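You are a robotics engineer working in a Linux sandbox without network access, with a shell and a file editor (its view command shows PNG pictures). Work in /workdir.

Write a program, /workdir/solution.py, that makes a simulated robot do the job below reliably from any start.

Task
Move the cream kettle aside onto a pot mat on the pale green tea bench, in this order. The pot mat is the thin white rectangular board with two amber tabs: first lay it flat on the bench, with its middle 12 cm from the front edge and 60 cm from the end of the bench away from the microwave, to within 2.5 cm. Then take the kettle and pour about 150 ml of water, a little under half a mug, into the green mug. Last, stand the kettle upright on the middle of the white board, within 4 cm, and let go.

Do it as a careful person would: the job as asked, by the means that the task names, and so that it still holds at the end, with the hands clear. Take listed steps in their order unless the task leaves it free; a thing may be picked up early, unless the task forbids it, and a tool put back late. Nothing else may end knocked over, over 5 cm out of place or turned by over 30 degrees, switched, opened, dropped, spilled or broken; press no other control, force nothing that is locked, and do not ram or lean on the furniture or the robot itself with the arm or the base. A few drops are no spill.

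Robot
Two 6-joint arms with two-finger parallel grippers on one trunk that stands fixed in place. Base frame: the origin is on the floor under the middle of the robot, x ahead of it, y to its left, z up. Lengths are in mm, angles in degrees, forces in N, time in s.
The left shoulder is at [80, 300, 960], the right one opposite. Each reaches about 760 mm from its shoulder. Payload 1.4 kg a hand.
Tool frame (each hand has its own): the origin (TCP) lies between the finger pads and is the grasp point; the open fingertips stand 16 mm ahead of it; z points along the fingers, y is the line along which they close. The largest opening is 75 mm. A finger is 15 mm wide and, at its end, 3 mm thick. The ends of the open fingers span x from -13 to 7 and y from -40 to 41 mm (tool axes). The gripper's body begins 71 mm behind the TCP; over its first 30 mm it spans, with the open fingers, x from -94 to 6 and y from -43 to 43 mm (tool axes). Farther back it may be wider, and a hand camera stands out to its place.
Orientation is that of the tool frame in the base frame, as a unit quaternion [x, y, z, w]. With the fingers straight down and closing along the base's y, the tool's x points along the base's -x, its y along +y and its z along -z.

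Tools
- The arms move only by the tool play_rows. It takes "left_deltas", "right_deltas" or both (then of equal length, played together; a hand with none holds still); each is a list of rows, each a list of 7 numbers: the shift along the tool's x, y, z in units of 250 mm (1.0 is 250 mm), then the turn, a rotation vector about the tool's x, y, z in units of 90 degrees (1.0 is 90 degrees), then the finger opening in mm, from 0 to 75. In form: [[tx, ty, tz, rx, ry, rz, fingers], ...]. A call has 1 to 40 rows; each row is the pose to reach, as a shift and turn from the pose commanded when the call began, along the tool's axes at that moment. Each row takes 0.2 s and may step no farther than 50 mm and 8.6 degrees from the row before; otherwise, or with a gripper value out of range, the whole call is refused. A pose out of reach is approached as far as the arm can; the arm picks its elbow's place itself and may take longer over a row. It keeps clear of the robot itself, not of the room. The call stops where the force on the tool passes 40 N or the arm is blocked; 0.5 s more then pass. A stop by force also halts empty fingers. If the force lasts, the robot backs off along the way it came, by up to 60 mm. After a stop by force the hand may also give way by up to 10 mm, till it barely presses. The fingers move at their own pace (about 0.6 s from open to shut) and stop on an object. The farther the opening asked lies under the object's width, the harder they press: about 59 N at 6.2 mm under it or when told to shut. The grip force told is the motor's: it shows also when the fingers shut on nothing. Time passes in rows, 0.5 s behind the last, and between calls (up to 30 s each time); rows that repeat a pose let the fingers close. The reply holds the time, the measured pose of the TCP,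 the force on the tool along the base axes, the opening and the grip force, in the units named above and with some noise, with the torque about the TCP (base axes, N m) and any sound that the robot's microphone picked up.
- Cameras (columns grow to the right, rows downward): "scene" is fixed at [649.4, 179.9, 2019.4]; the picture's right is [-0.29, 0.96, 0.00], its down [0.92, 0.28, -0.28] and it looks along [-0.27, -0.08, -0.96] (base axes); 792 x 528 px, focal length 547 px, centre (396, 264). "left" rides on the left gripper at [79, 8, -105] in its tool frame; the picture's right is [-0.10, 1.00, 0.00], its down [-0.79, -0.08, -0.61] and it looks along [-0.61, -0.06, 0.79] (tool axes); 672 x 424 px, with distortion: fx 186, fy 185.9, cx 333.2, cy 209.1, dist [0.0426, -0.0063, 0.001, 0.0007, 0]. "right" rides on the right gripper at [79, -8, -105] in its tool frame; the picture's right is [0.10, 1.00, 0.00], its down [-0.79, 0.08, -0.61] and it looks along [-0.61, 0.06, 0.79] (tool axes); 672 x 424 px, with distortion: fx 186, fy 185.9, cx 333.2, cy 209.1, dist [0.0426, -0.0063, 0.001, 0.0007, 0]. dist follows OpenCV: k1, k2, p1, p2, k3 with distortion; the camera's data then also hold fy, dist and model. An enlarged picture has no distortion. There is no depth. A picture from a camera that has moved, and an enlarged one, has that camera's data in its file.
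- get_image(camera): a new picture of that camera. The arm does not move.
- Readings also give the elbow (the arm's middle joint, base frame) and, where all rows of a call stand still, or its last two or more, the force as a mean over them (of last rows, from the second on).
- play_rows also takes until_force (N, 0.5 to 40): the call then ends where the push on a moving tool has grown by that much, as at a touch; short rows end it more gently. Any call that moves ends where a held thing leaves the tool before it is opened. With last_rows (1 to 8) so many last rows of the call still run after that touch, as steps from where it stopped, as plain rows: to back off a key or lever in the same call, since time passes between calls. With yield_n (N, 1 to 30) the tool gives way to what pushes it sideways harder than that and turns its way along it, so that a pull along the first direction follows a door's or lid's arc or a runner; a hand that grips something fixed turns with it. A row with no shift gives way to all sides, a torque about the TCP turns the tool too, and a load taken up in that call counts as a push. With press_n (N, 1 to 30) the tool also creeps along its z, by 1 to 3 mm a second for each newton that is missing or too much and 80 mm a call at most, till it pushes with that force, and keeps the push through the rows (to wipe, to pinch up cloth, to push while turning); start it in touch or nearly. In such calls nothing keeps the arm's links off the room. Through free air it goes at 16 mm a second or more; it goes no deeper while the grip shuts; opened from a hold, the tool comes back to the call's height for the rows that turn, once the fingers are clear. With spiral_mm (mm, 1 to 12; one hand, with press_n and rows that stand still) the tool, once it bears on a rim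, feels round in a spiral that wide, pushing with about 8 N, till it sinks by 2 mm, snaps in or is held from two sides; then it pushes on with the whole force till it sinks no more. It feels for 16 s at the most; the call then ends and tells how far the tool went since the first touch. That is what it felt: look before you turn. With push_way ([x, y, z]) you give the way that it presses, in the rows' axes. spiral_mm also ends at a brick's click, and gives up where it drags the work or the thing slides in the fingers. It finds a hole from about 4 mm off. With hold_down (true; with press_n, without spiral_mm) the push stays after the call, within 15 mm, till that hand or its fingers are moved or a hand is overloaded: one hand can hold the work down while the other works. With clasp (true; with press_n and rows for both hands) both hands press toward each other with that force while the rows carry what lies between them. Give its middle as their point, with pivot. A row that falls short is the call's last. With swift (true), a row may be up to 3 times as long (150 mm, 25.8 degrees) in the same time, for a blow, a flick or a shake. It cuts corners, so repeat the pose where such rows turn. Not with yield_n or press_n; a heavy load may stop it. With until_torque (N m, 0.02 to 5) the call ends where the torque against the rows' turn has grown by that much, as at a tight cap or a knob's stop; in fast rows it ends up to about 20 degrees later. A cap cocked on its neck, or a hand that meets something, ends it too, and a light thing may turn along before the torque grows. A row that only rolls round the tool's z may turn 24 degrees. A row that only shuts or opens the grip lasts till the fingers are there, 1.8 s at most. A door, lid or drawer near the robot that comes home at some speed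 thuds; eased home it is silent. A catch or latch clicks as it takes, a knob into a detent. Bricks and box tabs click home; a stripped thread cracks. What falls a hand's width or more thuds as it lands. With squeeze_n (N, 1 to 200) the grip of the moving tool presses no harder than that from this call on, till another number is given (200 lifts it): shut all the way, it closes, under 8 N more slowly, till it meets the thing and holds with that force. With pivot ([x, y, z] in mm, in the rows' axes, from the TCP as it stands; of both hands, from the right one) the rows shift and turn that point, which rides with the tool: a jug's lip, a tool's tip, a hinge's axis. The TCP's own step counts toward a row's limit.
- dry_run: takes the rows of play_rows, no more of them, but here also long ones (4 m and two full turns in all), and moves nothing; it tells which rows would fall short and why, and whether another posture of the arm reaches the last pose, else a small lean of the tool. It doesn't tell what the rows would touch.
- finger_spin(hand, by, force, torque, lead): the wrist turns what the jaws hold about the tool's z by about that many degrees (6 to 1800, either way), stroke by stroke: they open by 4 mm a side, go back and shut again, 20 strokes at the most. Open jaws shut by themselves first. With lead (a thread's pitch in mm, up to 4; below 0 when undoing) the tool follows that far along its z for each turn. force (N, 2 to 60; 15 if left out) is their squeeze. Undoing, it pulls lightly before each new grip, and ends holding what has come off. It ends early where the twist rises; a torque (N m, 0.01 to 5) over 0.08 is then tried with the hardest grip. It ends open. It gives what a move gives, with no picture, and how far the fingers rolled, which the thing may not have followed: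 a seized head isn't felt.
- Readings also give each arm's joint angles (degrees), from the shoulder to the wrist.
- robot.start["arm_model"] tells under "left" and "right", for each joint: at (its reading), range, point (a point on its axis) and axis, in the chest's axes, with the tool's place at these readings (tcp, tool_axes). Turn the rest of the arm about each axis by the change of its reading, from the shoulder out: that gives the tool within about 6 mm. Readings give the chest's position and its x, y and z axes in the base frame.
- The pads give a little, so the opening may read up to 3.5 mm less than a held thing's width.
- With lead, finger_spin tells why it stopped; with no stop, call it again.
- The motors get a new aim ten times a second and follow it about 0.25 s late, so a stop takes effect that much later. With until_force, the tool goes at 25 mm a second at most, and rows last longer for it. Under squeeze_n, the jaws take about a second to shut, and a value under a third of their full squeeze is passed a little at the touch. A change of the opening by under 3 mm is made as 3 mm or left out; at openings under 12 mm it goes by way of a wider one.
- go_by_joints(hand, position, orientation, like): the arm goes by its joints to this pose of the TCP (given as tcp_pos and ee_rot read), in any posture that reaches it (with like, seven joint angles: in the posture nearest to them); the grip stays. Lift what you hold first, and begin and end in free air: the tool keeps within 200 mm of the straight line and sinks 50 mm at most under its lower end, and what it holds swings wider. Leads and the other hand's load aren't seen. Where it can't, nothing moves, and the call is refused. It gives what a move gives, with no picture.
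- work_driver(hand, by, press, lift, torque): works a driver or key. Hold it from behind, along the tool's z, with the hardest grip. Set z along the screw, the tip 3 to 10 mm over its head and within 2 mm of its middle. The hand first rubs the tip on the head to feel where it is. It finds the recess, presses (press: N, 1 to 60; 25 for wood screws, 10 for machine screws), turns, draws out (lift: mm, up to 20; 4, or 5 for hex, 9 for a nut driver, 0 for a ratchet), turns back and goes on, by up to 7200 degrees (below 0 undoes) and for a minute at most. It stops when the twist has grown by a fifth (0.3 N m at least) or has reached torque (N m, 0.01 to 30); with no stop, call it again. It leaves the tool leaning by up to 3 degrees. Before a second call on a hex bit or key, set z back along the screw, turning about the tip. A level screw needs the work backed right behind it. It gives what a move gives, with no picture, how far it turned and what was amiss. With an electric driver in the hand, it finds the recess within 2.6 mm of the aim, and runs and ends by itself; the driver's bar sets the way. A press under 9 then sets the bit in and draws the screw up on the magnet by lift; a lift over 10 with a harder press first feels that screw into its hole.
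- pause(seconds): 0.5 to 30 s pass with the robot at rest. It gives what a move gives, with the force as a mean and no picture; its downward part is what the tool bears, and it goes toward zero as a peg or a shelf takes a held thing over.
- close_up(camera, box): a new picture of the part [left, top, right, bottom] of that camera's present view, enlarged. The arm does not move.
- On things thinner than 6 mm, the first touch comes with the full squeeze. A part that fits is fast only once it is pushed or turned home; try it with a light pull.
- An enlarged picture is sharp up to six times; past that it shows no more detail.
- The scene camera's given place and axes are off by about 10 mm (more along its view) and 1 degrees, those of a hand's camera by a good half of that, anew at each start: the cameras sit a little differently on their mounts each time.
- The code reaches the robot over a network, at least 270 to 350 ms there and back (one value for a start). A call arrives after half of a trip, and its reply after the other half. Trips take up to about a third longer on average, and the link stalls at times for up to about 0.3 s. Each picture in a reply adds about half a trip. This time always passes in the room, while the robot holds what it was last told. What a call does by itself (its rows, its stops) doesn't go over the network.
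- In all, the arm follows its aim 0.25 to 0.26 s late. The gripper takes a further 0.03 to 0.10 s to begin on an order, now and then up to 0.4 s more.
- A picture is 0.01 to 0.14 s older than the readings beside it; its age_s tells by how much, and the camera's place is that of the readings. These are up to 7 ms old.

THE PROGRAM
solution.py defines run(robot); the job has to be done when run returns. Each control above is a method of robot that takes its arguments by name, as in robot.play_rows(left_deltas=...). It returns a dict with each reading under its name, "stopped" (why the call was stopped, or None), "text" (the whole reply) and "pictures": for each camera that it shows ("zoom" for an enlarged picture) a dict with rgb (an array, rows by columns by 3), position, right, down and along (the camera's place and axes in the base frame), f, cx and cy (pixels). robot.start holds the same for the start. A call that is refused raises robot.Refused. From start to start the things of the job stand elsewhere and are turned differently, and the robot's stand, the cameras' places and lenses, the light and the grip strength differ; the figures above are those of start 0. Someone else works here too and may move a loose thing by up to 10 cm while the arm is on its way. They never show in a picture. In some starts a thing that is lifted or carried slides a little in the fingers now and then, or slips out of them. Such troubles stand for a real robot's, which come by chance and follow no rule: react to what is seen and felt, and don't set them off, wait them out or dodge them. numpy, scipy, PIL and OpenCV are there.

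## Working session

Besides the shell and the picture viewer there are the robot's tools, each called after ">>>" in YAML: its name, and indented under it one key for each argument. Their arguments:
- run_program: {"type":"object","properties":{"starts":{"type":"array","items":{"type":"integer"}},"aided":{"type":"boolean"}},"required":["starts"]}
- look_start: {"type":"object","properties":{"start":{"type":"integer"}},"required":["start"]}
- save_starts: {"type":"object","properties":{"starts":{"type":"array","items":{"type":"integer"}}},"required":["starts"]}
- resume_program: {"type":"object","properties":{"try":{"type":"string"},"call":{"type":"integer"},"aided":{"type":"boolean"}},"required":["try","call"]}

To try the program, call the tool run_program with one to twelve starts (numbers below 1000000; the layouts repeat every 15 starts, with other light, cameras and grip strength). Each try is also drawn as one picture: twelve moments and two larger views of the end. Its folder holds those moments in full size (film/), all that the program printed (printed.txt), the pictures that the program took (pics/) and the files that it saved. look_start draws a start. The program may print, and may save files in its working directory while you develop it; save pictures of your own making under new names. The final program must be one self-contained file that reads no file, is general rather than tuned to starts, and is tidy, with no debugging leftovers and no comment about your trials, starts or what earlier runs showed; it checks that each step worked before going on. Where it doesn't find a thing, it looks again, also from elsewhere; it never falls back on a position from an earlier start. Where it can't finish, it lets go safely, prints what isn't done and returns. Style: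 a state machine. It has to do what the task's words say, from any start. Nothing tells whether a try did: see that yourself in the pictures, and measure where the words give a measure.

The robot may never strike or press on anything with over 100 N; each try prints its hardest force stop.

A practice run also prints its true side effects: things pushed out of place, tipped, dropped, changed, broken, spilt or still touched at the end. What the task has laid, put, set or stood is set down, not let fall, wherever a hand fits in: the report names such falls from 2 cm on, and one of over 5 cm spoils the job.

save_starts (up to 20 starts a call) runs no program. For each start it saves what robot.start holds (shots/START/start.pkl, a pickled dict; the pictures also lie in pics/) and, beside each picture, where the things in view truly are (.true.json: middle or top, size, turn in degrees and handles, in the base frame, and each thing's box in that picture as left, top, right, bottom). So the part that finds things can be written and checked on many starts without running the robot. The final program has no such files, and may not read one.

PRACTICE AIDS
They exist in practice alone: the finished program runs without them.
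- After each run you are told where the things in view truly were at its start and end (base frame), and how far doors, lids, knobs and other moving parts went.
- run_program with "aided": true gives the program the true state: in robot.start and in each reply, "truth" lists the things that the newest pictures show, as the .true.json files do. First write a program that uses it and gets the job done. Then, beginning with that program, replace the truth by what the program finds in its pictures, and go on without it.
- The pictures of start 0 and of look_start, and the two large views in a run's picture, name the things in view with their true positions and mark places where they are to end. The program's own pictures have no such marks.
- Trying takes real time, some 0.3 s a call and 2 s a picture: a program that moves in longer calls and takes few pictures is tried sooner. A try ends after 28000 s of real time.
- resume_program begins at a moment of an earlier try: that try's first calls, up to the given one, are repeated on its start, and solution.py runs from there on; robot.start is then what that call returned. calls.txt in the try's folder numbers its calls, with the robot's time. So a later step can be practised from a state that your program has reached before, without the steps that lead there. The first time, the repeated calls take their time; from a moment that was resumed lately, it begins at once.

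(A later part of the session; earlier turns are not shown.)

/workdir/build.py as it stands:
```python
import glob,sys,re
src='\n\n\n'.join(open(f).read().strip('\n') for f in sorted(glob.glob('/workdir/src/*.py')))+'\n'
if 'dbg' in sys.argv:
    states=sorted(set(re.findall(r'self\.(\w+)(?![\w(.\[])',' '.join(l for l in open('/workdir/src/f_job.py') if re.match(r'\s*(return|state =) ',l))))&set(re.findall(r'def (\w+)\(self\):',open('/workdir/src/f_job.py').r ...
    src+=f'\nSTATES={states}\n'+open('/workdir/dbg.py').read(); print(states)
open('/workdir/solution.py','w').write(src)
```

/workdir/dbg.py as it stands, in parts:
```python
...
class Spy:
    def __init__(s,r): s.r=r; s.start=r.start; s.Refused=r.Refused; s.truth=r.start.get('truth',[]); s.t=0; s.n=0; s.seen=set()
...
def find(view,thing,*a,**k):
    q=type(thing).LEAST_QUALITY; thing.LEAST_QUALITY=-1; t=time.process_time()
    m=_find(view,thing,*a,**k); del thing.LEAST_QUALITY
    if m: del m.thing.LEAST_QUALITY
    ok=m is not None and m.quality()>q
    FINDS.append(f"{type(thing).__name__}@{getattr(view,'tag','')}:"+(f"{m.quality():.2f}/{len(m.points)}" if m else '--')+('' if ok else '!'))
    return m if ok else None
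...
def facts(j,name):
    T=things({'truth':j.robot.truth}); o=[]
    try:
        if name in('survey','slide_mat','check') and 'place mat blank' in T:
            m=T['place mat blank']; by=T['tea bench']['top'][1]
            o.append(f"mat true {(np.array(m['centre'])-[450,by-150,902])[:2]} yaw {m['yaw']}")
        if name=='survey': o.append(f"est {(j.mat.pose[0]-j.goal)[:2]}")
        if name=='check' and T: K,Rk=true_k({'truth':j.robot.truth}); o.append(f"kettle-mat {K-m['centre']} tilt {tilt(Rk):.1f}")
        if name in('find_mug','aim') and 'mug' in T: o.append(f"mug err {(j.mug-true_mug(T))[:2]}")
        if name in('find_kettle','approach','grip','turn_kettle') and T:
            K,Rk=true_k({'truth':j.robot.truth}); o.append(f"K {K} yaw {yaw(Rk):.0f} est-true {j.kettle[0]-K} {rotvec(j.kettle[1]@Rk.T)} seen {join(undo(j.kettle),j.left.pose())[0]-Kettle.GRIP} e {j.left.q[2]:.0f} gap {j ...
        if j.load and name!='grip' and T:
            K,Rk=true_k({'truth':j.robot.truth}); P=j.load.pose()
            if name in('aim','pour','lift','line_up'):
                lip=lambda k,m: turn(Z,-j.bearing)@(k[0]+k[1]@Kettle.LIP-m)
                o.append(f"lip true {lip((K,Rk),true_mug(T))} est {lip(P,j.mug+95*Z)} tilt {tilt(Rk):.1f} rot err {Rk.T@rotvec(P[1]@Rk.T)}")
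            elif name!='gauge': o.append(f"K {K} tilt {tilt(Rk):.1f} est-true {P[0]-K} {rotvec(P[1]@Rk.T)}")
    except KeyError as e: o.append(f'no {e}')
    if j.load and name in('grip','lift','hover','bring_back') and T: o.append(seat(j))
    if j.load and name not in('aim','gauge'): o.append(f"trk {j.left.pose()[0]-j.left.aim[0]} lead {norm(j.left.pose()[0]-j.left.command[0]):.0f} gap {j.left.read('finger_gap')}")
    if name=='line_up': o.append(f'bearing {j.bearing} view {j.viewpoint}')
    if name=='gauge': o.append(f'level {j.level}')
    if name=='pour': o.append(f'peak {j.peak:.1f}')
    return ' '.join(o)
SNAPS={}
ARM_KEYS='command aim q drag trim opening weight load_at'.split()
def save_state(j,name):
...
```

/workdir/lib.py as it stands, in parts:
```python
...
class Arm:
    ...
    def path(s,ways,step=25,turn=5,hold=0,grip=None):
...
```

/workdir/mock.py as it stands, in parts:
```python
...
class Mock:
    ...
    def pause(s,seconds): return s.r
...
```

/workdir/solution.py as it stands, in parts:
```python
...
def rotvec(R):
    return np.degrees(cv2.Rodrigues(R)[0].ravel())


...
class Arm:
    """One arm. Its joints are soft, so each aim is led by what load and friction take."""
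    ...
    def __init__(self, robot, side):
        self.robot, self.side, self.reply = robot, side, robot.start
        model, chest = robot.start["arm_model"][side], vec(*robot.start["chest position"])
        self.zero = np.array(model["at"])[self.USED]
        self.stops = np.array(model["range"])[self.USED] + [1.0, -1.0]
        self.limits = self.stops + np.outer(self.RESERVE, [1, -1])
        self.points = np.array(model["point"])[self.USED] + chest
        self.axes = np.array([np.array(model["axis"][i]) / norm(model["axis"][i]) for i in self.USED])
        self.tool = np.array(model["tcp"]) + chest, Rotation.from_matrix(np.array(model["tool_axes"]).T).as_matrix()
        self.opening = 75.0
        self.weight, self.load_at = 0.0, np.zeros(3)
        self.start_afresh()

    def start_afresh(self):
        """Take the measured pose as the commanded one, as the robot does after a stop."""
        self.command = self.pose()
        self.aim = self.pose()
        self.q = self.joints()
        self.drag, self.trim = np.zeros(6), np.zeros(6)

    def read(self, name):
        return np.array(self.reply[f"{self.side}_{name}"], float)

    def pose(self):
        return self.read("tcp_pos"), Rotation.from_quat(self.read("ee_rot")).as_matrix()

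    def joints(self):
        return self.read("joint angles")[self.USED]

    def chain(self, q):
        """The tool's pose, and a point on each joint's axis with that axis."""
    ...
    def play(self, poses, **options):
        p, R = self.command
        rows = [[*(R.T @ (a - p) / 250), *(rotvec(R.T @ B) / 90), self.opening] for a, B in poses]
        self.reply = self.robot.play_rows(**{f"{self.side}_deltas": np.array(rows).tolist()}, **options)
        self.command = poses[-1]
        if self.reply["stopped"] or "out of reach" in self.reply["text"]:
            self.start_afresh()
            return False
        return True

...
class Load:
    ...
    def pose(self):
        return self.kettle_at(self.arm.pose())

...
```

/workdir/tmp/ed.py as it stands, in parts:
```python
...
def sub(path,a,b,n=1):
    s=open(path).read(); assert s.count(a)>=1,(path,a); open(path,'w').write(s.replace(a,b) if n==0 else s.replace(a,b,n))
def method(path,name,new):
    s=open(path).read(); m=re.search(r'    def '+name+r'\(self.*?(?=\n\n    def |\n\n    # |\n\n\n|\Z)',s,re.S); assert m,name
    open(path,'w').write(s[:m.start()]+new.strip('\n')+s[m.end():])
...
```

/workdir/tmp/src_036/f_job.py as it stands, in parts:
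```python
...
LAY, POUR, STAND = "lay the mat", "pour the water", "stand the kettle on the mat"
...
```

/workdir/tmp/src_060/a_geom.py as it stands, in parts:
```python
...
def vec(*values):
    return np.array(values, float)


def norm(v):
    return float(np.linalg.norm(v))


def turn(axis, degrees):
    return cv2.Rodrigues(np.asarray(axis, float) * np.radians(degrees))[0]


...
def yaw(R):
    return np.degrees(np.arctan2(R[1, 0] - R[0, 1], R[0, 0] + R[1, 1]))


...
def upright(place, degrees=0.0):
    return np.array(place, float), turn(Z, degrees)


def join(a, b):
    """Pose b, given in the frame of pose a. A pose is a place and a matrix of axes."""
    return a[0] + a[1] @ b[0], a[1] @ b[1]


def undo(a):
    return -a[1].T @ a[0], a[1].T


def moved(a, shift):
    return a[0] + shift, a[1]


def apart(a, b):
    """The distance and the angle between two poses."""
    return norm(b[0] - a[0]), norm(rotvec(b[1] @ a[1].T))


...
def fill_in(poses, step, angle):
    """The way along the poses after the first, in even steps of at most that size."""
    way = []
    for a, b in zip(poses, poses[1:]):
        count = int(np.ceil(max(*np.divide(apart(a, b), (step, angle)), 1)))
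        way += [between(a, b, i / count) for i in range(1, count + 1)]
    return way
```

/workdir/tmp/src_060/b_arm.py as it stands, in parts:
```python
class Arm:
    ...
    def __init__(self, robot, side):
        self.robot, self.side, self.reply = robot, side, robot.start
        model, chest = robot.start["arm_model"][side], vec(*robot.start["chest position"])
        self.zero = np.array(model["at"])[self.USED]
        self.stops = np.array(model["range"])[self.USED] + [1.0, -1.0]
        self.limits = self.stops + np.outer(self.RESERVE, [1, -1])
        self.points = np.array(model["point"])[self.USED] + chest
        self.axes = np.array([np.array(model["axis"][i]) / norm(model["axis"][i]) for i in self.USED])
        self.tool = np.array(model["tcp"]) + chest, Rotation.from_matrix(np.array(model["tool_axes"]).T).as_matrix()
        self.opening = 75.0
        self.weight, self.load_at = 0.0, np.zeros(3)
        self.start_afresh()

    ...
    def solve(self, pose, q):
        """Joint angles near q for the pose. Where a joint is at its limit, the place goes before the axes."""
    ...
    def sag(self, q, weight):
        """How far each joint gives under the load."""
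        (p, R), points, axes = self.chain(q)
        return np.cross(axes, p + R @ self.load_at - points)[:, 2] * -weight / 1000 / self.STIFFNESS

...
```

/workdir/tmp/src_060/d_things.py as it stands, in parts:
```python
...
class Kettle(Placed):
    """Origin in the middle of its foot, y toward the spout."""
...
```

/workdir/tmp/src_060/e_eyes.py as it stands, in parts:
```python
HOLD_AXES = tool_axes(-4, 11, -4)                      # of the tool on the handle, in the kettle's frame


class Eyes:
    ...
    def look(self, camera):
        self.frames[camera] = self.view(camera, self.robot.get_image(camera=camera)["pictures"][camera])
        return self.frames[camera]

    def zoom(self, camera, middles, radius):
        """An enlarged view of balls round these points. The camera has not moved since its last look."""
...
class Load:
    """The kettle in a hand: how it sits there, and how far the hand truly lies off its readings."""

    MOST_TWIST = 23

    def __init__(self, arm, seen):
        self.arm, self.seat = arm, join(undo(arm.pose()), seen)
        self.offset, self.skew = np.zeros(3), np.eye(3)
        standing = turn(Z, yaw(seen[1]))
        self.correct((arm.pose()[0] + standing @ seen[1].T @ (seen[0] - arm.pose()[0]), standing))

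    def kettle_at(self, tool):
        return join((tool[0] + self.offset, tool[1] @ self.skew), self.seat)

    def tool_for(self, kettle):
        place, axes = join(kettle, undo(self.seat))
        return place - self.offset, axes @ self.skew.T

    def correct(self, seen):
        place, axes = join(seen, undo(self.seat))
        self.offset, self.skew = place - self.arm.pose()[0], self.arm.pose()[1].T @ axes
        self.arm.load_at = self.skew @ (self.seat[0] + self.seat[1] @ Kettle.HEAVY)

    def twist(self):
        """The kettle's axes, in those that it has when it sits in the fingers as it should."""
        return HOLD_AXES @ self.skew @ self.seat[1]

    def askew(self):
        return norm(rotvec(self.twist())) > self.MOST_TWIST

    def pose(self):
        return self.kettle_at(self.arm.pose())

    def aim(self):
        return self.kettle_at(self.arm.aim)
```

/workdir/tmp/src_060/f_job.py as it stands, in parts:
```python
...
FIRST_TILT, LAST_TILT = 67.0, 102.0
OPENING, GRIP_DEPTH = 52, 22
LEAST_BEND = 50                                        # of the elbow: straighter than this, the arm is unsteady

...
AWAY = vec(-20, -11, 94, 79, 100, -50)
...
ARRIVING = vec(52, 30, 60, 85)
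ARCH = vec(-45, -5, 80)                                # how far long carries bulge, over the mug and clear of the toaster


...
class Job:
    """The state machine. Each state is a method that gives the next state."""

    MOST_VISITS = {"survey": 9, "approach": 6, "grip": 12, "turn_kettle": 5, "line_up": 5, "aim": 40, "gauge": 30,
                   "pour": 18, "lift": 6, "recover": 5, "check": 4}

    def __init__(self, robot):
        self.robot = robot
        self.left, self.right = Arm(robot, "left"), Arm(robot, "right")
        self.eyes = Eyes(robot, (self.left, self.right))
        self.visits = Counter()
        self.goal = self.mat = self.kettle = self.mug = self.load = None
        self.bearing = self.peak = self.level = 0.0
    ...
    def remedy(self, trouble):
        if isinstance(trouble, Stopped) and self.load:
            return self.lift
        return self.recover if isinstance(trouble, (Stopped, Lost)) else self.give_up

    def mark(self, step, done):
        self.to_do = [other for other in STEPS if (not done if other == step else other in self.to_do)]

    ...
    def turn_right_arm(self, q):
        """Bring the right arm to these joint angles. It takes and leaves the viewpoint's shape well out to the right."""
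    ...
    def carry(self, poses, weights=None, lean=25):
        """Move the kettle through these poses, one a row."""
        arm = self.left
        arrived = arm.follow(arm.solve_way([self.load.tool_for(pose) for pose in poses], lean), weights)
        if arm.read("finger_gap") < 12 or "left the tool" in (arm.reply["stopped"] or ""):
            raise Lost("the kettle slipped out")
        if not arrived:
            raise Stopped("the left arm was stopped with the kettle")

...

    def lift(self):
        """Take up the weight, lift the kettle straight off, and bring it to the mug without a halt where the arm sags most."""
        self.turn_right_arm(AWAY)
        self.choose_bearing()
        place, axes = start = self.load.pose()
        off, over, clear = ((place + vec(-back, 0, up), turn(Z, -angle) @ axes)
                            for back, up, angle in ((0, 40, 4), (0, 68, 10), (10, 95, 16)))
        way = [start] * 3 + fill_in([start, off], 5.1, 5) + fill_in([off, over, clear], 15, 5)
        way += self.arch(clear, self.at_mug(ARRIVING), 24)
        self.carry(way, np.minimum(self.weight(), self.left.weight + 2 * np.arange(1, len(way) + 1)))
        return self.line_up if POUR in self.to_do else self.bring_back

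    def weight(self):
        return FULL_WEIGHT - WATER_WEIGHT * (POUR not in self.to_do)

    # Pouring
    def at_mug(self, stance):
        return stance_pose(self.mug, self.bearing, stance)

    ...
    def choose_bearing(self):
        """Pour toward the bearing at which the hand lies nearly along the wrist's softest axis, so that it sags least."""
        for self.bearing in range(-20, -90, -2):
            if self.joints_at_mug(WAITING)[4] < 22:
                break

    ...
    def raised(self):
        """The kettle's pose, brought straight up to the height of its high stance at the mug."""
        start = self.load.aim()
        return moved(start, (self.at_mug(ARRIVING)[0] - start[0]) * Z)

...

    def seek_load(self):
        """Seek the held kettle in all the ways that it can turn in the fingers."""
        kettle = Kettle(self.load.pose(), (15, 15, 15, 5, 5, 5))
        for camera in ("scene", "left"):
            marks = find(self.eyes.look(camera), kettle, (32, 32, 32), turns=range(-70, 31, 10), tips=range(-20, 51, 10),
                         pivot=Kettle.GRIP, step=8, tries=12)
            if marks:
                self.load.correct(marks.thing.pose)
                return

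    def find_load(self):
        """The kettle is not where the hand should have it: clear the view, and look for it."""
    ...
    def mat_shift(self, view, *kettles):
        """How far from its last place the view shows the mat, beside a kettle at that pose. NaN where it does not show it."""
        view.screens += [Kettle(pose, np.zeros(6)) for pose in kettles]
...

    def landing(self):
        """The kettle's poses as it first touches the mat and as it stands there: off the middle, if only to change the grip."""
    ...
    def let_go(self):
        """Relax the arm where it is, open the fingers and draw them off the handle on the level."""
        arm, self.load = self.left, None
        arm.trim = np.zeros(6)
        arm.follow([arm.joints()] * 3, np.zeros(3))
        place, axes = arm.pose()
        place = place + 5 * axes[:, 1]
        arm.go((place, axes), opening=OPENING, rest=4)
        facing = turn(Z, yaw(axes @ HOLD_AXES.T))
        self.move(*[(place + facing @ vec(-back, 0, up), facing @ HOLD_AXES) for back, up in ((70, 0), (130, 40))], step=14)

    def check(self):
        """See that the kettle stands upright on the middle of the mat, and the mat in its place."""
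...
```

```bash
cd /workdir && cat runs/075_start102/printed.txt | head -8; cat runs/074_start102/pics/045_left.json; echo; cat runs/074_start102/pics/041_left.json; echo; python3 - <<'EOF'
from PIL import Image
a=Image.open('runs/074_start102/pics/041_left.png');b=Image.open('runs/074_start102/pics/045_left.png')
m=Image.new('RGB',(a.width*2,a.height));m.paste(a,(0,0));m.paste(b,(a.width,0));m.save('tmp/v.png')
EOF
```

```text
10 aim [ 701.3   -5.8 1061.3] [ 29.5  51.4  54.3 -12.6 110.6  12.3] sag [ 0.   6.   4.  12.6 -0.6  8.9]
14 aim [ 665.    -5.4 1117. ] [ 27.8  38.8  66.3 -15.   96.9  10.8] sag [ 0.   6.   4.4 15.6 -0.   9. ]
17 aim [ 608.7    8.1 1194.5] [26.9 24.6 72.  -7.7 90.5 18.5] sag [ 0.   5.6  4.5 16.8  0.2  8.1]
20 aim [ 544.8   23.2 1259.6] [26.  12.3 74.9  0.5 84.1 26.1] sag [ 0.   5.1  4.6 17.7  0.2  7.1]
23 aim [ 477.4   39.1 1307.2] [25.1  1.4 77.5  7.6 77.6 33.7] sag [ 0.   4.6  4.5 18.3  0.2  6. ]
   >> 1 79.8 ['heard: click', 'stopped in row 20 (left hand): the held thing left the tool; the commanded pose is now the measured one']
the kettle slipped out
reply 79.8 [ 583.4   10.4 1109.3] [26.2 24.5 75.3  7.4 86.6 24.8] 22.4 [  1.9  -1.1 -10.6]
{"position": [462.7, 48.2, 1059.3], "right": [0.3713, 0.8719, -0.3193], "down": [-0.1685, 0.4015, 0.9002], "along": [0.9131, -0.2804, 0.296], "f": 186.0, "cx": 333.2, "cy": 209.1, "fy": 185.9, "dist": [0.0426, -0.0063, 0.001, 0.0007, 0], "model": "radial", "age_s": 0.076}
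{"position": [591.9, -4.8, 959.2], "right": [0.066, 0.9913, -0.1134], "down": [-0.4579, 0.1311, 0.8792], "along": [0.8865, -0.0061, 0.4626], "f": 186.0, "cx": 333.2, "cy": 209.1, "fy": 185.9, "dist": [0.0426, -0.0063, 0.001, 0.0007, 0], "model": "radial", "age_s": 0.106}
```

View /workdir/tmp/v.png

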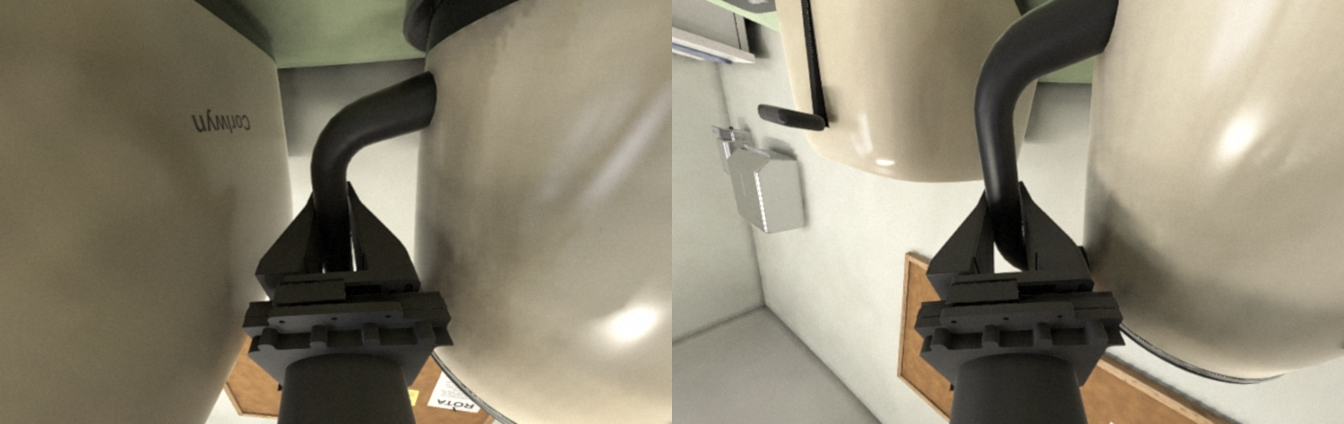

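```bash
cd /workdir && head -c 900 runs/060_start125/calls.txt; echo; ls runs | tail -40 | tr '\n' ' '; python3 - <<'EOF'
import pickle,glob,numpy as np,sys
sys.path.insert(0,'.')
np.set_printoptions(precision=1,suppress=True,linewidth=200)
for f in sorted(glob.glob('runs/05[3-9]_*/states.pkl')+glob.glob('runs/061_*/states.pkl')):
    try: S=pickle.load(open(f,'rb'))
    except Exception as e: print(f,e); continue
    o=[s['load']['offset'] for s in S.values() if s['load']]
    if len(o)>3: o=np.array(o); print(f,len(o),'max',np.linalg.norm(o,axis=1).max().round(1),'mean',o.mean(0),'sd',o.std(0))
EOF
cat mock.py | head -40; cat tmp/ed.py
```

```text
1 7.2 s play_rows
2 7.5 s get_image
3 8.0 s get_image
4 18.6 s play_rows
5 21.1 s play_rows
6 21.4 s get_image
7 26.7 s play_rows
8 28.3 s play_rows
9 29.4 s play_rows
10 30.9 s play_rows
11 32.5 s play_rows
12 37.4 s play_rows
13 37.7 s get_image
14 38.2 s get_image
15 47.1 s play_rows
16 49.5 s play_rows
17 49.9 s get_image
18 52.0 s play_rows
19 53.7 s play_rows
20 55.3 s play_rows
21 57.0 s play_rows
22 61.8 s play_rows
23 62.1 s get_image
24 62.7 s get_image
25 72.8 s play_rows
26 73.1 s get_image
27 73.8 s get_image
28 81.7 s play_rows
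29 82.0 s get_image
30 85.2 s play_rows
31 85.5 s get_image
32 87.8 s play_rows
33 88.1 s get_image
34 90.2 s play_rows
35 91.3 s play_rows
36 92.4 s play_rows
37 94.5 s play_rows
38 94.8 s get_image
39 103.9 s play_rows
40 105.1 s play_rows
41 105.5 s get_image
42 115.4 s play_rows
43 115.8 s get_image
44 116.3 s close_up
45 116.8 s close_up
46 119.
054_start102 055_start105 056_start108 057_start108 058_start102 058_start108 059_start111 059_start114 059_start116 059_start117 059_start118 059_start123 059_start124 060_start125 060_start126 060_start127 060_start128 060_start129 060_start130 060_start131 060_start132 060_start133 060_start134 060_start135 060_start136 061_start128 062_start128 063_start128 064_start128 065_start128 066_start102 067_start102 068_start102 069_start102 070_start102 071_start128 072_start102 073_start102 074_start102 075_start102 runs/053_start105/states.pkl 39 max 40.5 mean [-18.3 -12.8 -11.4] sd [9.8 6.3 6.5]
runs/053_start106/states.pkl 26 max 20.9 mean [-12.7  -9.1   2.7] sd [5.  3.8 1.6]
runs/058_start102/states.pkl 26 max 20.0 mean [ -9.7  -2.2 -11.9] sd [4.  1.1 4.4]
runs/058_start108/states.pkl 29 max 29.3 mean [-20.3  -3.    0.8] sd [7.8 1.5 2.9]
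runs/059_start111/states.pkl 26 max 10.6 mean [-4.  -5.8 -4.2] sd [1.7 2.3 2. ]
runs/059_start114/states.pkl 28 max 21.3 mean [14.4 -5.  -0.6] sd [6.7 4.5 2.2]
runs/059_start116/states.pkl 26 max 29.9 mean [-19.2  12.3  -0.8] sd [7.5 5.7 1.4]
runs/059_start117/states.pkl 26 max 12.1 mean [-3.5 -1.9 -9. ] sd [1.7 1.3 3.4]
runs/059_start118/states.pkl 26 max 16.9 mean [ 4.6 -6.5 -2.2] sd [1.8 2.9 1.2]
runs/059_start123/states.pkl 29 max 16.2 mean [-11.6  -0.6   7.5] sd [4.  1.7 2.6]
runs/059_start124/states.pkl 26 max 13.8 mean [-5.  -6.7 -7.1] sd [2.1 3.6 2.7]
runs/061_start128/states.pkl 30 max 30.4 mean [-7.2 -3.5 -7. ] sd [6.9 3.6 3.2]
import sys,pickle,json,glob,runpy,copy,numpy as np
from scipy.spatial.transform import Rotation as Rot
class Mock:
    class Refused(Exception): pass
    def __init__(s,i):
        s.start=pickle.load(open(f'/workdir/shots/{i}/start.pkl','rb'))
        T=[o for f in sorted(glob.glob(f'/workdir/shots/{i}/pics/*.true.json')) for o in json.load(open(f))['things']]
        s.start['truth']=T; s.r={k:v for k,v in s.start.items() if k!='pictures'}; s.n=0
    def play_rows(s,left_deltas=None,right_deltas=None,**k):
        a=sys._getframe(1).f_locals['self']; rows=np.array(left_deltas or right_deltas); assert len(rows)<=40
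        d=np.diff(np.r_[np.zeros((1,7)),rows],axis=0); assert np.linalg.norm(d[:,:3],axis=1).max()<=.2001
        r=s.r=dict(s.r); r['time_s']=round(r['time_s']+.2*len(rows)+.9,1); r['text']=''; r['stopped']=None
        lead=a.lead(a.q,a.weight)
        if lead>100: print('!! LEAD at call end',round(lead))
        r[a.side+'_tcp_pos']=list(a.aim[0]); r[a.side+'_ee_rot']=list(Rot.from_matrix(a.aim[1]).as_quat()); r[a.side+'_joint angles']=list(np.insert(a.q,2,0))
        r[a.side+'_finger_gap']=max(a.opening,22.8) if a.side=='left' else a.opening
        return r
    def pause(s,seconds): return s.r
    def get_image(s,camera): return {'pictures':{camera:s.start['pictures'][camera]},'truth':s.start['truth'],'text':'','stopped':None}
    def close_up(s,camera,box): return {'pictures':{'zoom':s.start['pictures'][camera]},'truth':s.start['truth'],'text':'','stopped':None}
if __name__=='__main__':
    import io,contextlib
    for i in map(int,sys.argv[2:]):
        m=Mock(i); b=io.StringIO()
        try:
            with contextlib.redirect_stdout(b): runpy.run_path(sys.argv[1])['run'](m)
        finally: print(i,'mock time',m.r['time_s'],[l for l in b.getvalue().split('\n') if l.startswith('!!')])
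import re
def sub(path,a,b,n=1):
    s=open(path).read(); assert s.count(a)>=1,(path,a); open(path,'w').write(s.replace(a,b) if n==0 else s.replace(a,b,n))
def method(path,name,new):
    s=open(path).read(); m=re.search(r'    def '+name+r'\(self.*?(?=\n\n    def |\n\n    # |\n\n\n|\Z)',s,re.S); assert m,name
    open(path,'w').write(s[:m.start()]+new.strip('\n')+s[m.end():])
G,A,V,T,E,J=[f'/workdir/src/{n}.py' for n in('a_geom','b_arm','c_view','d_things','e_eyes','f_job')]
```

```bash
cd /workdir && sed -n 1,242p src/c_view.py | grep -n "def find" -A48 | sed -n 1,80p; cat tmp/sum.py
```

```text
196:def find(view, thing, spread, turns=(0,), tips=(0,), pivot=0 * Z, step=6, tries=5):
197-    """Marks of a copy of the thing, or None. It is sought within that spread, turned about its z and tipped about its y."""
198-    swings = [turn(Y, tip) @ turn(Z, degrees) for degrees in turns for tip in tips]
199-    poses = [join(thing.pose, (pivot - swing @ pivot, swing)) for swing in swings]
200-    thing, near, leads = copy(thing), lattice(np.minimum(spread, 40), step), []
201-    for cell in lattice(np.subtract(spread, 40), 80):
202-        for pose in poses:
203-            thing.pose = moved(pose, cell)
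204-            merits = view.likely_shifts(thing, near, 0.7 * step)
205-            leads.append(np.c_[thing.pose[0] + near, np.tile(rotvec(pose[1] @ poses[0][1].T), (len(near), 1)), merits])
206-    leads, found = np.vstack(leads), []
207-    for _ in range(tries):
208-        lead = leads[leads[:, 6].argmax()].copy()
209-        leads[np.linalg.norm(leads[:, :6] - lead[:6], axis=1) < 2.2 * step, 6] = -1
210-        thing = copy(thing)
211-        thing.pose = thing.guess = lead[:3], from_rotvec(lead[3:6]) @ poses[0][1]
212-        found.append(snap(view, thing))
213-    best = max(filter(None, found), key=Marks.quality, default=None)
214-    return best if best and best.quality() > thing.LEAST_QUALITY else None
215-
216-
217-def fuse(sightings):
218-    """Move things and cameras till all the sightings, pairs of a thing and marks of it, agree. Gives new marks."""
219-    all_marks = [replace(marks, thing=thing, trust=marks.agreement()) for thing, marks in sightings if marks]
220-    movers = list({id(mover): mover for marks in all_marks for mover in (marks.thing, marks.view)}.values())
221-    for slack in (1e3, 1e3, 1e3, 10):
222-        adjust(all_marks, movers, slack)
223-    all_marks = [marks.view.marks(marks.thing, 3) or marks for marks in all_marks]
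224-    for slack in (3, 3):
225-        adjust(all_marks, movers, slack)
226-    return all_marks
227-
228-
229:def find_in_all(views, thing, spread, turns=(0,)):
230-    """Marks of the thing from each view that shows it. The first find narrows the search."""
231-    found = []
232-    for view in views:
233-        marks = find(view, thing, spread, turns)
234-        if marks:
235-            found.append(marks)
236-            thing, spread, turns = marks.thing, np.minimum(spread, 60), (0,) if len(turns) == 1 else (-5, 0, 5)
237-    return found
238-
239-
240-def level(thing, height):
241-    """The same thing standing level at that height, free to slide and turn."""
242-    return type(thing)(upright((*thing.pose[0][:2], height), yaw(thing.pose[1])), (60, 60, 0, 0, 0, 10))
import sys,glob,re
for d in sorted(glob.glob(f'/workdir/runs/{sys.argv[1]}_start*'),key=lambda s:int(s.split('start')[-1])):
    L=open(d+'/printed.txt').read().split('\n'); print('==',d.split('/')[-1])
    for l in L:
        m=re.search(r'\[(grip|lift|bring_back|hover)\].*?(seat .*? grip \S+)',l)
        if m: print('   ',m.group(1),re.sub(r'\s+',' ',m.group(2)))
        elif re.search(r'>>|failed|Traceback|END|\[check\]|find_load\]|recover\]',l): print('   ',re.sub(r'\s+',' ',l)[:210])
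    print('    levels',[(a,b) for a,b in zip(re.findall(r'\[pour\].*peak (\S+)','\n'.join(L)),re.findall(r'\[gauge\] level (\S+)','\n'.join(L))[1:])][-5:])
```

```bash
cd /workdir && python3 - <<'EOF'
import glob,re,numpy as np
np.set_printoptions(precision=0,suppress=True,linewidth=200)
for f in sorted(glob.glob('runs/0[45]*_*/printed.txt')):
    rows=[]
    for l in open(f):
        m=re.search(r'\[(grip|lift|bring_back|hover)\].*?seat \[(.*?)\] \[(.*?)\] grip (\S+)',l)
        if m: rows.append((m.group(1),np.array(m.group(2).split()+m.group(3).split(),float)))
    names=[r[0] for r in rows]
    if names[:2]==['grip','lift'] and 'bring_back' in names:
        g,l,b=rows[0][1],rows[1][1],rows[names.index('bring_back')][1]
        h=rows[names.index('hover')][1] if 'hover' in names else g*np.nan
        print(f.split('/')[1],'lift-grip',l-g,'back-lift',b-l,'hover-grip',h-g)
EOF
```

```text
045_start3 lift-grip [-4. 20. 15. -2.  4.  6.] back-lift [ 24.   3.  16.  -1. -15.  11.] hover-grip [ 21.   9.  26.   1. -12.  15.]
045_start45 lift-grip [ -4. -10.  -6.   3.   2.  -1.] back-lift [-0.  2. -1. -0.  0.  1.] hover-grip [-1. -4. -0. -0.  2.  0.]
045_start46 lift-grip [ 5.  0. 10.  1. -2.  4.] back-lift [ 3.  0.  2. -0. -2.  2.] hover-grip [ 9. -0. 14.  0. -5.  6.]
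045_start47 lift-grip [ 8. -2. -3.  3.  0.  0.] back-lift [ 6.  2.  6. -1. -5.  4.] hover-grip [10.  2. 13. -1. -9.  5.]
045_start49 lift-grip [ 4. -5.  2.  3.  1.  2.] back-lift [ 17.   2.  13.  -2. -12.   8.] hover-grip [ 21.   3.  22.  -2. -15.   9.]
045_start50 lift-grip [-3.  4. 10. -1. -1.  1.] back-lift [-1. -0. -0.  0.  0.  0.] hover-grip [ 2. -1.  6.  1. -0.  0.]
045_start51 lift-grip [ 3. -6. -6.  3.  0. -1.] back-lift [ 0. -0.  0. -0.  0.  0.] hover-grip [-1.  1.  3. -1.  1.  1.]
045_start53 lift-grip [ -7. -11.   9.   2.  -0.   2.] back-lift [ 2. -0.  0. -0. -2.  1.] hover-grip [ 9. -2. 12. -1. -3.  3.]
045_start54 lift-grip [ -3. -10.  -2.   3.   0.   2.] back-lift [ 18.  -0.  15.  -2. -15.   5.] hover-grip [ 25.  -1.  24.  -1. -20.   7.]
045_start56 lift-grip [-1.  2.  6.  1. -0. -1.] back-lift [ 1.  1. -1. -0.  0.  1.] hover-grip [-0.  1.  4.  2.  1.  0.]
051_start57 lift-grip [ -6. -10.  -4.   3.   0.  -2.] back-lift [ 1.  3. -2.  0.  1.  1.] hover-grip [-1.  1.  1.  0.  1.  0.]
051_start58 lift-grip [-4.  5. 10. -1. -1.  0.] back-lift [ 18.   3.  11.  -0. -11.   7.] hover-grip [ 21.   2.  20.   0. -15.   5.]
051_start59 lift-grip [-2. -6. -4.  2.  1. -1.] back-lift [-1.  1.  0. -0. -0.  0.] hover-grip [0. 0. 2. 0. 2. 0.]
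051_start63 lift-grip [-5. 20. 16. -2.  5.  5.] back-lift [ 2. -2.  1. -1.  2.  0.] hover-grip [ 4. 12. 25.  2.  4. 12.]
051_start67 lift-grip [ 9.  8.  8. -0. -2.  2.] back-lift [  8.   1.   9.  -1. -10.   5.] hover-grip [ 12.   4.  16.  -1. -13.   6.]
051_start70 lift-grip [ -5. -10.  -3.   3.   2.  -1.] back-lift [ 0.  2. -1. -1.  1.  0.] hover-grip [-1. -5.  1. -0.  2.  0.]
053_start105 lift-grip [-1. -9. -1.  3. -0.  0.] back-lift [ 19.  -3.  17.  -2. -20.   2.] hover-grip [ 19.  -2.  18.  -2. -21.   3.]
053_start106 lift-grip [ 1. -0.  2.  2.  1.  1.] back-lift [ 4. -0.  5. -1. -3.  2.] hover-grip [ 8. -2. 10.  1. -3.  4.]
058_start102 lift-grip [ -1. -10.  -1.   3.  -1.  -0.] back-lift [ 5.  1.  3. -0. -4.  3.] hover-grip [ 7.  1.  7. -0. -3.  4.]
058_start108 lift-grip [ 2. 13. 22. -3. -4.  2.] back-lift [10.  2.  9.  0. -9.  3.] hover-grip [ 10.   1.  18.   2. -11.   4.]
059_start111 lift-grip [ 3. -6. -5.  3.  0. -1.] back-lift [-1. -0. -0.  0.  0. -0.] hover-grip [-1.  1.  3. -0.  1.  0.]
059_start114 lift-grip [-4. -9. -9.  4.  3.  0.] back-lift [ 0.  2. -1. -1.  1.  1.] hover-grip [ 4. -3. -3.  0.  4.  1.]
059_start116 lift-grip [-1.  0.  5.  1. -0. -1.] back-lift [ 8.  1.  8. -0. -5.  4.] hover-grip [ 14.   3.  20.   0. -13.   8.]
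059_start117 lift-grip [ -4. -10.  -3.   3.   1.  -1.] back-lift [ 1.  2. -1. -0.  0.  1.] hover-grip [ 1.  1.  2. -0.  2.  0.]
059_start118 lift-grip [-2.  2. 10. -1. -1.  0.] back-lift [ 0.  0. -1. -0.  0.  0.] hover-grip [ 2.  1.  6.  2. -0.  0.]
059_start123 lift-grip [ 0. 12. 18. -3. -2.  0.] back-lift [ 1. -1. -1.  0. -0.  0.] hover-grip [-2.  1.  8.  3. -1. -0.]
059_start124 lift-grip [ 2. -5. -3.  2.  0. -1.] back-lift [-0.  1. -2.  0.  0.  0.] hover-grip [-0.  2.  3. -0.  1.  0.]
```

```bash
cd /workdir && cat > tmp/e50.py <<'EOF'
import sys; sys.path.insert(0,'/workdir/tmp')
from ed import *
method(A,'start_afresh','''
    def start_afresh(self):
        """Go on from where the arm is. The robot's own aim lies as far from there as the joints give under what they bear."""
        self.q = self.joints()
        self.aim = self.command = self.pose()
        self.drag, self.trim = np.zeros(6), np.zeros(6)
        if self.weight:
            (p, _), points, axes = self.chain(self.q)
            torques = np.cross(axes, p - points) @ self.read("force") / 1000 + axes @ self.read("moment")
            self.command = self.chain(self.q - torques / self.STIFFNESS)[0]
            self.weight = np.clip(-self.read("force")[2], 0, self.weight)
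''')
sub(A,'''"out of reach" in self.reply["text"]:
            self.start_afresh()''','''"out of reach" in self.reply["text"]:
            self.reply = self.robot.pause(seconds=0.5)
            self.start_afresh()''')
EOF
python3 tmp/e50.py && cat > tmp/hook2.py <<'EOF'
_play=Arm.play
def play(self,poses,**o):
    ok=_play(self,poses,**o)
    if self.side=='left' and self.weight:
        q=self.joints(); (p,_),points,axes=self.chain(q)
        t=np.cross(axes,p-points)@self.read('force')/1000+axes@self.read('moment')
        est=self.chain(q-t/self.STIFFNESS)[0]
        print('   EST',est[0]-self.command[0],rotvec(est[1]@self.command[1].T),'lead',round(norm(self.command[0]-p)),'F',self.read('force'),'w',self.weight)
    return ok
Arm.play=play
EOF
python3 build.py dbg && cat tmp/hook2.py >> solution.py
```

```text
['aim', 'approach', 'bring_back', 'check', 'find_kettle', 'find_load', 'find_mug', 'gauge', 'give_up', 'grip', 'hover', 'lift', 'line_up', 'pour', 'recover', 'set_down', 'slide_mat', 'step_back', 'survey', 'turn_kettle']
```

>>> run_program:
  starts: [111]
  aided: true

```text
start 111: the program ran to its end; ended at 220 s after 93 calls; force stops 0; side effects: none; picture: runs/076_start111/film.png
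truly, at the start (base frame, mm): place mat blank middle [424.0, -221.0, 902.0], turned -90.0 degrees; tea bench top [608.0, 100.0, 900.0], turned -90.0 degrees; kettle middle [688.0, 87.0, 1014.0], turned -90.0 degrees; mug middle [481.0, 261.0, 947.0], turned 175.0 degrees; microwave timer dial middle [438.0, 417.0, 997.0], turned to 0.0 degrees (shut 0.0, open 300.0); microwave power dial middle [438.0, 417.0, 1094.0], turned to 180.0 degrees (shut 0.0, open 180.0); teaspoon middle [345.0, -520.0, 907.0], turned -90.0 degrees; kitchen scale middle [503.0, -500.0, 909.0], turned -90.0 degrees; tea bench first drawer middle [511.0, 430.0, 797.0], slid to 0.0 (shut 0.0, open 320.0); toaster browning dial middle [515.0, -230.0, 938.0], turned to 100.0 degrees (shut 0.0, open 250.0); microwave door middle [466.0, 646.0, 1041.0], turned to 0.0 degrees (shut 0.0, open 100.0); kettle switch middle [591.0, 63.0, 938.0], turned to 0.0 degrees (shut 0.0, open 14.0); toaster cancel button middle [518.0, -170.0, 938.0], slid to -0.0 (shut 0.0, open 2.0); kitchen door lever middle [-31.0, 563.0, 1021.0], turned to -0.0 degrees (shut 0.0, open 40.0); tea bench second drawer middle [511.0, -230.0, 797.0], slid to 0.0 (shut 0.0, open 320.0); kettle lid middle [689.0, 115.0, 1115.0], turned to -0.0 degrees (shut 0.0, open 82.0)
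truly, at the end (base frame, mm): place mat blank middle [454.0, -44.0, 902.0], turned -91.0 degrees; tea bench top [608.0, 100.0, 900.0], turned -90.0 degrees; kettle middle [444.0, -70.0, 1002.0], turned -97.0 degrees; mug middle [481.0, 261.0, 947.0], turned 175.0 degrees; kettle switch middle [345.0, -82.0, 926.0], turned to 0.0 degrees (shut 0.0, open 14.0); kettle lid middle [448.0, -43.0, 1103.0], turned to -0.0 degrees (shut 0.0, open 82.0); teaspoon middle [345.0, -520.0, 907.0], turned -90.0 degrees; toaster cancel button middle [518.0, -170.0, 938.0], slid to -0.0 (shut 0.0, open 2.0); toaster browning dial middle [515.0, -230.0, 938.0], turned to 100.0 degrees (shut 0.0, open 250.0); kitchen scale tare button middle [417.0, -555.0, 919.0], slid to -0.0 (shut 0.0, open 2.0); kitchen scale middle [503.0, -500.0, 909.0], turned -90.0 degrees; toaster lever middle [624.0, -200.0, 1026.0], slid to -0.0 (shut 0.0, open 76.0); tea bench second drawer middle [511.0, -230.0, 797.0], slid to 0.0 (shut 0.0, open 320.0); toaster middle [655.0, -200.0, 995.0], turned -90.0 degrees
truly, parts that move: microwave timer dial turns from 0 (shut) to 300 (open) degrees: 0 at the start, 0 to 0 on the way, 0 at the end; microwave power dial turns from 0 (shut) to 180 (open) degrees: 180 at the start, 180 to 180 on the way, 180 at the end; tea bench first drawer slides from 0 (shut) to 320 (open) mm: 0 at the start, 0 to 0 on the way, 0 at the end; toaster browning dial turns from 0 (shut) to 250 (open) degrees: 100 at the start, 100 to 100 on the way, 100 at the end; microwave door turns from 0 (shut) to 100 (open) degrees: 0 at the start, 0 to 0 on the way, 0 at the end; kettle switch turns from 0 (shut) to 14 (open) degrees: 0 at the start, 0 to 0 on the way, 0 at the end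; toaster cancel button slides from 0 (shut) to 2 (open) mm: -0 at the start, -0 to -0 on the way, -0 at the end; kitchen door lever turns from 0 (shut) to 40 (open) degrees: -0 at the start, -0 to -0 on the way, -0 at the end
-23.2  71. ] tilt 49.4 rot err [-0.4  0.7 -0.2] Mug@s82:0.49/84 Mug@r83:0.57/82 Kettle@s82:0.27/96! Kettle@r83:0.65/108
84 186.8 [gauge] level 45.5 Mug@r84:0.65/82 W 45.5:0.124 seen 4.0
86 197.9 [bring_back] K [281.7 171.  999.6] tilt 49.8 est-true [-3.5 -7.1  0.6] [ 0.3  0.2 -0.5] seat [  14.2 -129.6   98.9] [ 1.6 -1.  -3.6] grip 57.7 trk [-2.8 -0.6  6.2] lead 35 gap 20.8 Mat@s86:0.80/122 Mat@s86:0.80/122
   EST [ -2.4   5.8 -16.5] [3.4 1.9 0.3] lead 60 F [ 1.6 -1.2 -8.6] w 12.0
88 206.5 [hover] K [425.3 -30.3 968.5] tilt 5.0 est-true [-5.5 -2.4  5.8] [-0.   0.5 -0.2] seat [   9.1 -123.4  107.9] [-1.4  0.3 -2.2] grip 58.0 trk [-1.4  1.5  0.4] lead 61 gap 20.8 Kettle@s88:0.73/97 Mat@s88:0.67/62 Mat@s88:0.67/62
92 219.5 [set_down] 
93 219.5 [check] mat true [4. 6.] yaw -91.0 kettle-mat [-6.7  4.9  1.9] tilt 0.0 Kettle@s93:0.67/155 Mat@s93:0.49/62 Mat@s93:0.48/63
All done.


                                                                                                                                                                                                                                                                                                                                                                                                                                                                                                                                                                                                                                                                                                                                                                                                                                                                                                                                                                                                                                                                                                                                                                                                                                                                                                                                       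                                                                                                                                                                                                                     
END 219.5 level 45.5 peak 83.4 todo [] {'survey': 3, 'slide_mat': 2, 'grip': 2, 'aim': 8, 'gauge': 7, 'pour': 6}
```

```bash
cd /workdir && grep EST runs/076_start111/printed.txt
```

```text
   EST [3.1 1.5 2.1] [-0.1  0.3  0.6] lead 46 F [ -0.2  -2.4 -13.1] w 13.5
   EST [-2.  -1.  -5.9] [ 0.7  1.5 -1.5] lead 46 F [ 2.  -1.1 -9.7] w 13.5
   EST [-8.2 -2.5 -9.3] [ 0.1  3.4 -3.1] lead 41 F [ 3.9 -0.9 -8.2] w 13.5
   EST [-10.6  -3.6  -9.9] [ 0.6  3.6 -4.1] lead 40 F [ 4.7 -1.9 -7.9] w 13.5
   EST [-11.4  -3.2 -13.8] [ 0.1  4.9 -4.7] lead 37 F [ 5.1 -1.6 -6.4] w 13.5
   EST [-15.6  -5.2  -9. ] [ 0.1  4.6 -5.6] lead 38 F [ 5.5 -1.4 -8.9] w 13.5
   EST [-4.4 -1.2  0.7] [-0.   1.1 -1.6] lead 36 F [  2.   -0.9 -11.5] w 13.5
   EST [-7.7 -3.9  1.5] [ 0.2  0.4 -3.1] lead 37 F [  2.6   0.8 -11.5] w 13.5
   EST [-16.8  -5.7  -6.1] [ 0.5  2.8 -5.6] lead 35 F [ 4.8  0.3 -9. ] w 13.5
   EST [ -2.4   5.8 -16.5] [3.4 1.9 0.3] lead 60 F [ 1.6 -1.2 -8.6] w 12.0
```

```bash
cd /workdir && cat > tmp/e51.py <<'EOF'
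import sys; sys.path.insert(0,'/workdir/tmp')
from ed import *
method(A,'start_afresh','''
    def start_afresh(self, give=0):
        """Go on from where the arm is. The robot's own aim lies off that by what the joints give."""
        self.q, self.aim = self.joints(), self.pose()
        self.command = self.chain(self.q - give)[0]
        self.drag, self.trim = np.zeros(6), np.zeros(6)

    def come_to_rest(self):
        """At a stop the robot aims at the measured pose, and a loaded arm then sinks: the force tells roughly how far."""
        self.reply = self.robot.pause(seconds=0.5)
        (p, _), points, axes = self.chain(self.joints())
        torques = np.cross(axes, p - points) @ self.read("force") / 1000 + axes @ self.read("moment")
        self.start_afresh(torques / self.STIFFNESS if self.weight else 0)
        self.unsure |= self.weight > 0
        self.weight = np.clip(-self.read("force")[2], 0, self.weight)

    def make_sure(self):
        """Once such an arm is in free air, its load tells better where the robot aims."""
        if self.unsure:
            self.start_afresh(self.sag(self.joints(), self.weight) - self.drag)
            self.unsure = False
''')
sub(A,'''            self.reply = self.robot.pause(seconds=0.5)
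            self.start_afresh()
''','''            self.come_to_rest()
''')
sub(A,"self.opening = 75.0\n","self.opening, self.unsure = 75.0, False\n")

sub(E,'''    def __init__(self, arm, seen):
        self.arm, self.seat = arm, join(undo(arm.pose()), seen)
        self.offset, self.skew = np.zeros(3), np.eye(3)
        standing = turn(Z, yaw(seen[1]))
        self.correct((arm.pose()[0] + standing @ seen[1].T @ (seen[0] - arm.pose()[0]), standing))
''','''    def __init__(self, arm, seen):
        self.arm = arm
        self.reseat(seen)
        standing = turn(Z, yaw(seen[1]))
        self.correct((arm.pose()[0] + standing @ seen[1].T @ (seen[0] - arm.pose()[0]), standing))

    def reseat(self, seen):
        """Take the kettle's pose as the hand's own camera sees it."""
        self.seat = join(undo(self.arm.pose()), seen)
        self.correct(seen)
''')
sub(E,"MOST_TWIST = 23","MOST_TWIST, MOST_SLIDE = 23, 32")
method(E,'askew','''
    def askew(self):
        slide = undo(self.seat)[0] - Kettle.GRIP - GRIP_DEPTH * HOLD_AXES[:, 2]
        return norm(rotvec(self.twist())) > self.MOST_TWIST or norm(slide) > self.MOST_SLIDE
''')
sub(E,"# of the tool on the handle, in the kettle's frame\n","# of the tool on the handle, in the kettle's frame\nOPENING, GRIP_DEPTH = 52, 22\n")
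sub(J,"OPENING, GRIP_DEPTH = 52, 22\n","")
sub(J,"ARCH = vec(-45, -5, 80)                                # how far long carries bulge, over the mug and clear of the toaster\n",
"ARCH = vec(-45, -5, 80)                                # how far long carries bulge, over the mug and clear of the toaster\n"
"FINGERS_UP = 10                                        # how far the hand is tipped up on them\n")
sub(J,'''            return self.lift
        return self.recover if''','''            return self.take_stock
        return self.recover if''')
sub(J,'''        if arm.read("finger_gap") < 12 or "left the tool" in (arm.reply["stopped"] or ""):''','''        if arm.read("finger_gap") < 12:''')
method(J,'arch','''
    def carry_far(self, way, end, rows):
        """Go on from the way in an arch to the end. The joints turn evenly, which keeps the elbow from swinging out.

        The fingers are tipped up meanwhile, so that a kettle which slides comes to hang on them and not off their ends.
        """
        arm, load = self.left, self.load
        first, last = (arm.solve(load.tool_for(pose), arm.q) for pose in (way[-1], end))
        bulge = ARCH * min(1, apart(way[-1], end)[0] / 200)
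        way = way + [moved(load.kettle_at(arm.chain(first + share * (last - first))[0]), np.sin(np.pi * share) * bulge)
                     for share in np.arange(1, rows + 1) / rows]
        counts = np.arange(1, len(way) + 1)
        angles = FINGERS_UP * np.clip(np.minimum(counts - 5, counts[-1] - counts) / 8, 0, 1)
        across = [np.cross(load.tool_for(pose)[1][:, 2], Z) for pose in way]
        way = [(place, turn(axis / norm(axis), angle) @ axes) for (place, axes), axis, angle in zip(way, across, angles)]
        self.carry(way, np.clip(self.weight(), arm.weight - 0.1 * counts, arm.weight + 2 * counts), lean=45)
        arm.make_sure()
''')
method(J,'lift','''
    def lift(self):
        """Take up the weight, lift the kettle straight off, and carry it on without a halt where the arm sags most."""
        self.turn_right_arm(AWAY)
        self.choose_bearing()
        place, axes = start = self.load.pose()
        off, over, clear = (upright(place + vec(-back, 0, up), yaw(axes) - angle)
                            for back, up, angle in ((0, 40, 4), (0, 68, 10), (10, 95, 16)))
        way = [start] * 3 + fill_in([start, off], 5.1, 5) + fill_in([off, over, clear], 15, 5)
        if self.load.askew() and LAY not in self.to_do:
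            self.carry_far(way, self.over_mat(170), 24)
            return self.bring_back
        self.carry_far(way, self.at_mug(ARRIVING), 24)
        return self.line_up if POUR in self.to_do and LAY not in self.to_do else self.bring_back
''')
method(J,'seek_load','''
    def seek_load(self):
        """Seek the held kettle in all the ways that it can turn and slide in the fingers."""
        for camera, pose, take in (("left", join(self.left.pose(), self.load.seat), self.load.reseat),
                                   ("scene", self.load.pose(), self.load.correct)):
            kettle = Kettle(moved(pose, -20 * pose[1][:, 2]), (15, 15, 15, 5, 5, 5))
            marks = find(self.eyes.look(camera), kettle, (32, 32, 40), turns=range(-70, 31, 10), tips=range(-20, 51, 10),
                         pivot=Kettle.GRIP + 20 * Z, step=8, tries=12)
            if marks:
                return take(marks.thing.pose)
''')
method(J,'hover','''
    def over_mat(self, height):
        (place, axes), _ = self.landing()
        return place + vec(-30, 0, height), turn(Z, 10) @ axes

    def hover(self):
        """Hold the kettle just over the mat, and look at the two."""
        way = fill_in([self.load.aim(), self.raised()], 18, 3)
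        self.carry_far(way, self.over_mat(65 + 30 * self.load.askew()), 30)
        view = self.eyes.zoom("scene", self.landing()[0][0] + 100 * Z, 210)
        marks = find(view, Kettle(self.load.pose(), (20, 20, 5, 4, 4, 4)), (36, 36, 0), tips=(0, 9), pivot=Kettle.GRIP)
        if marks:
            self.load.correct(marks.thing.pose)
        else:
            self.seek_load()
        if self.mat_shift(view, self.load.pose()) > 15:
            self.mark(LAY, False)
            return self.lift
        return self.set_down
''')
sub(J,'''for back, up in ((70, 0), (130, 40))], step=14)
''','''for back, up in ((70, 0), (130, 40))], step=14)
        arm.make_sure()
''')
method(J,'recover','''
    def take_stock(self):
        """The arm has been stopped with the kettle still in its fingers: see how it sits in them now."""
        self.seek_load()
        return self.lift

    def recover(self):
        """The kettle has slipped out, or the hand has met something: back off and begin anew."""
        with suppress(Trouble):
            self.let_go()
        return self.find_kettle if POUR in self.to_do else self.check
''')
sub(J,'"lift": 6,','"lift": 6, "take_stock": 4,')
EOF
python3 tmp/e51.py && sed -i "s/ARM_KEYS='command aim q drag trim opening weight load_at'/ARM_KEYS='command aim q drag trim opening weight load_at unsure'/; s/name in('grip','lift','hover','bring_back') and T/name in('grip','lift','hover','bring_back','take_stock','find_load') and T/" dbg.py && python3 build.py dbg && awk 'length>128' src/*.py | head; cat build.py
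```

```text
['aim', 'approach', 'bring_back', 'check', 'find_kettle', 'find_load', 'find_mug', 'gauge', 'give_up', 'grip', 'hover', 'lift', 'line_up', 'pour', 'recover', 'set_down', 'slide_mat', 'step_back', 'survey', 'take_stock', 'turn_kettle']
import glob,sys,re
src='\n\n\n'.join(open(f).read().strip('\n') for f in sorted(glob.glob('/workdir/src/*.py')))+'\n'
if 'dbg' in sys.argv:
    states=sorted(set(re.findall(r'self\.(\w+)(?![\w(.\[])',' '.join(l for l in open('/workdir/src/f_job.py') if re.match(r'\s*(return|state =) ',l))))&set(re.findall(r'def (\w+)\(self\):',open('/workdir/src/f_job.py').read())))
    src+=f'\nSTATES={states}\n'+open('/workdir/dbg.py').read(); print(states)
open('/workdir/solution.py','w').write(src)
```

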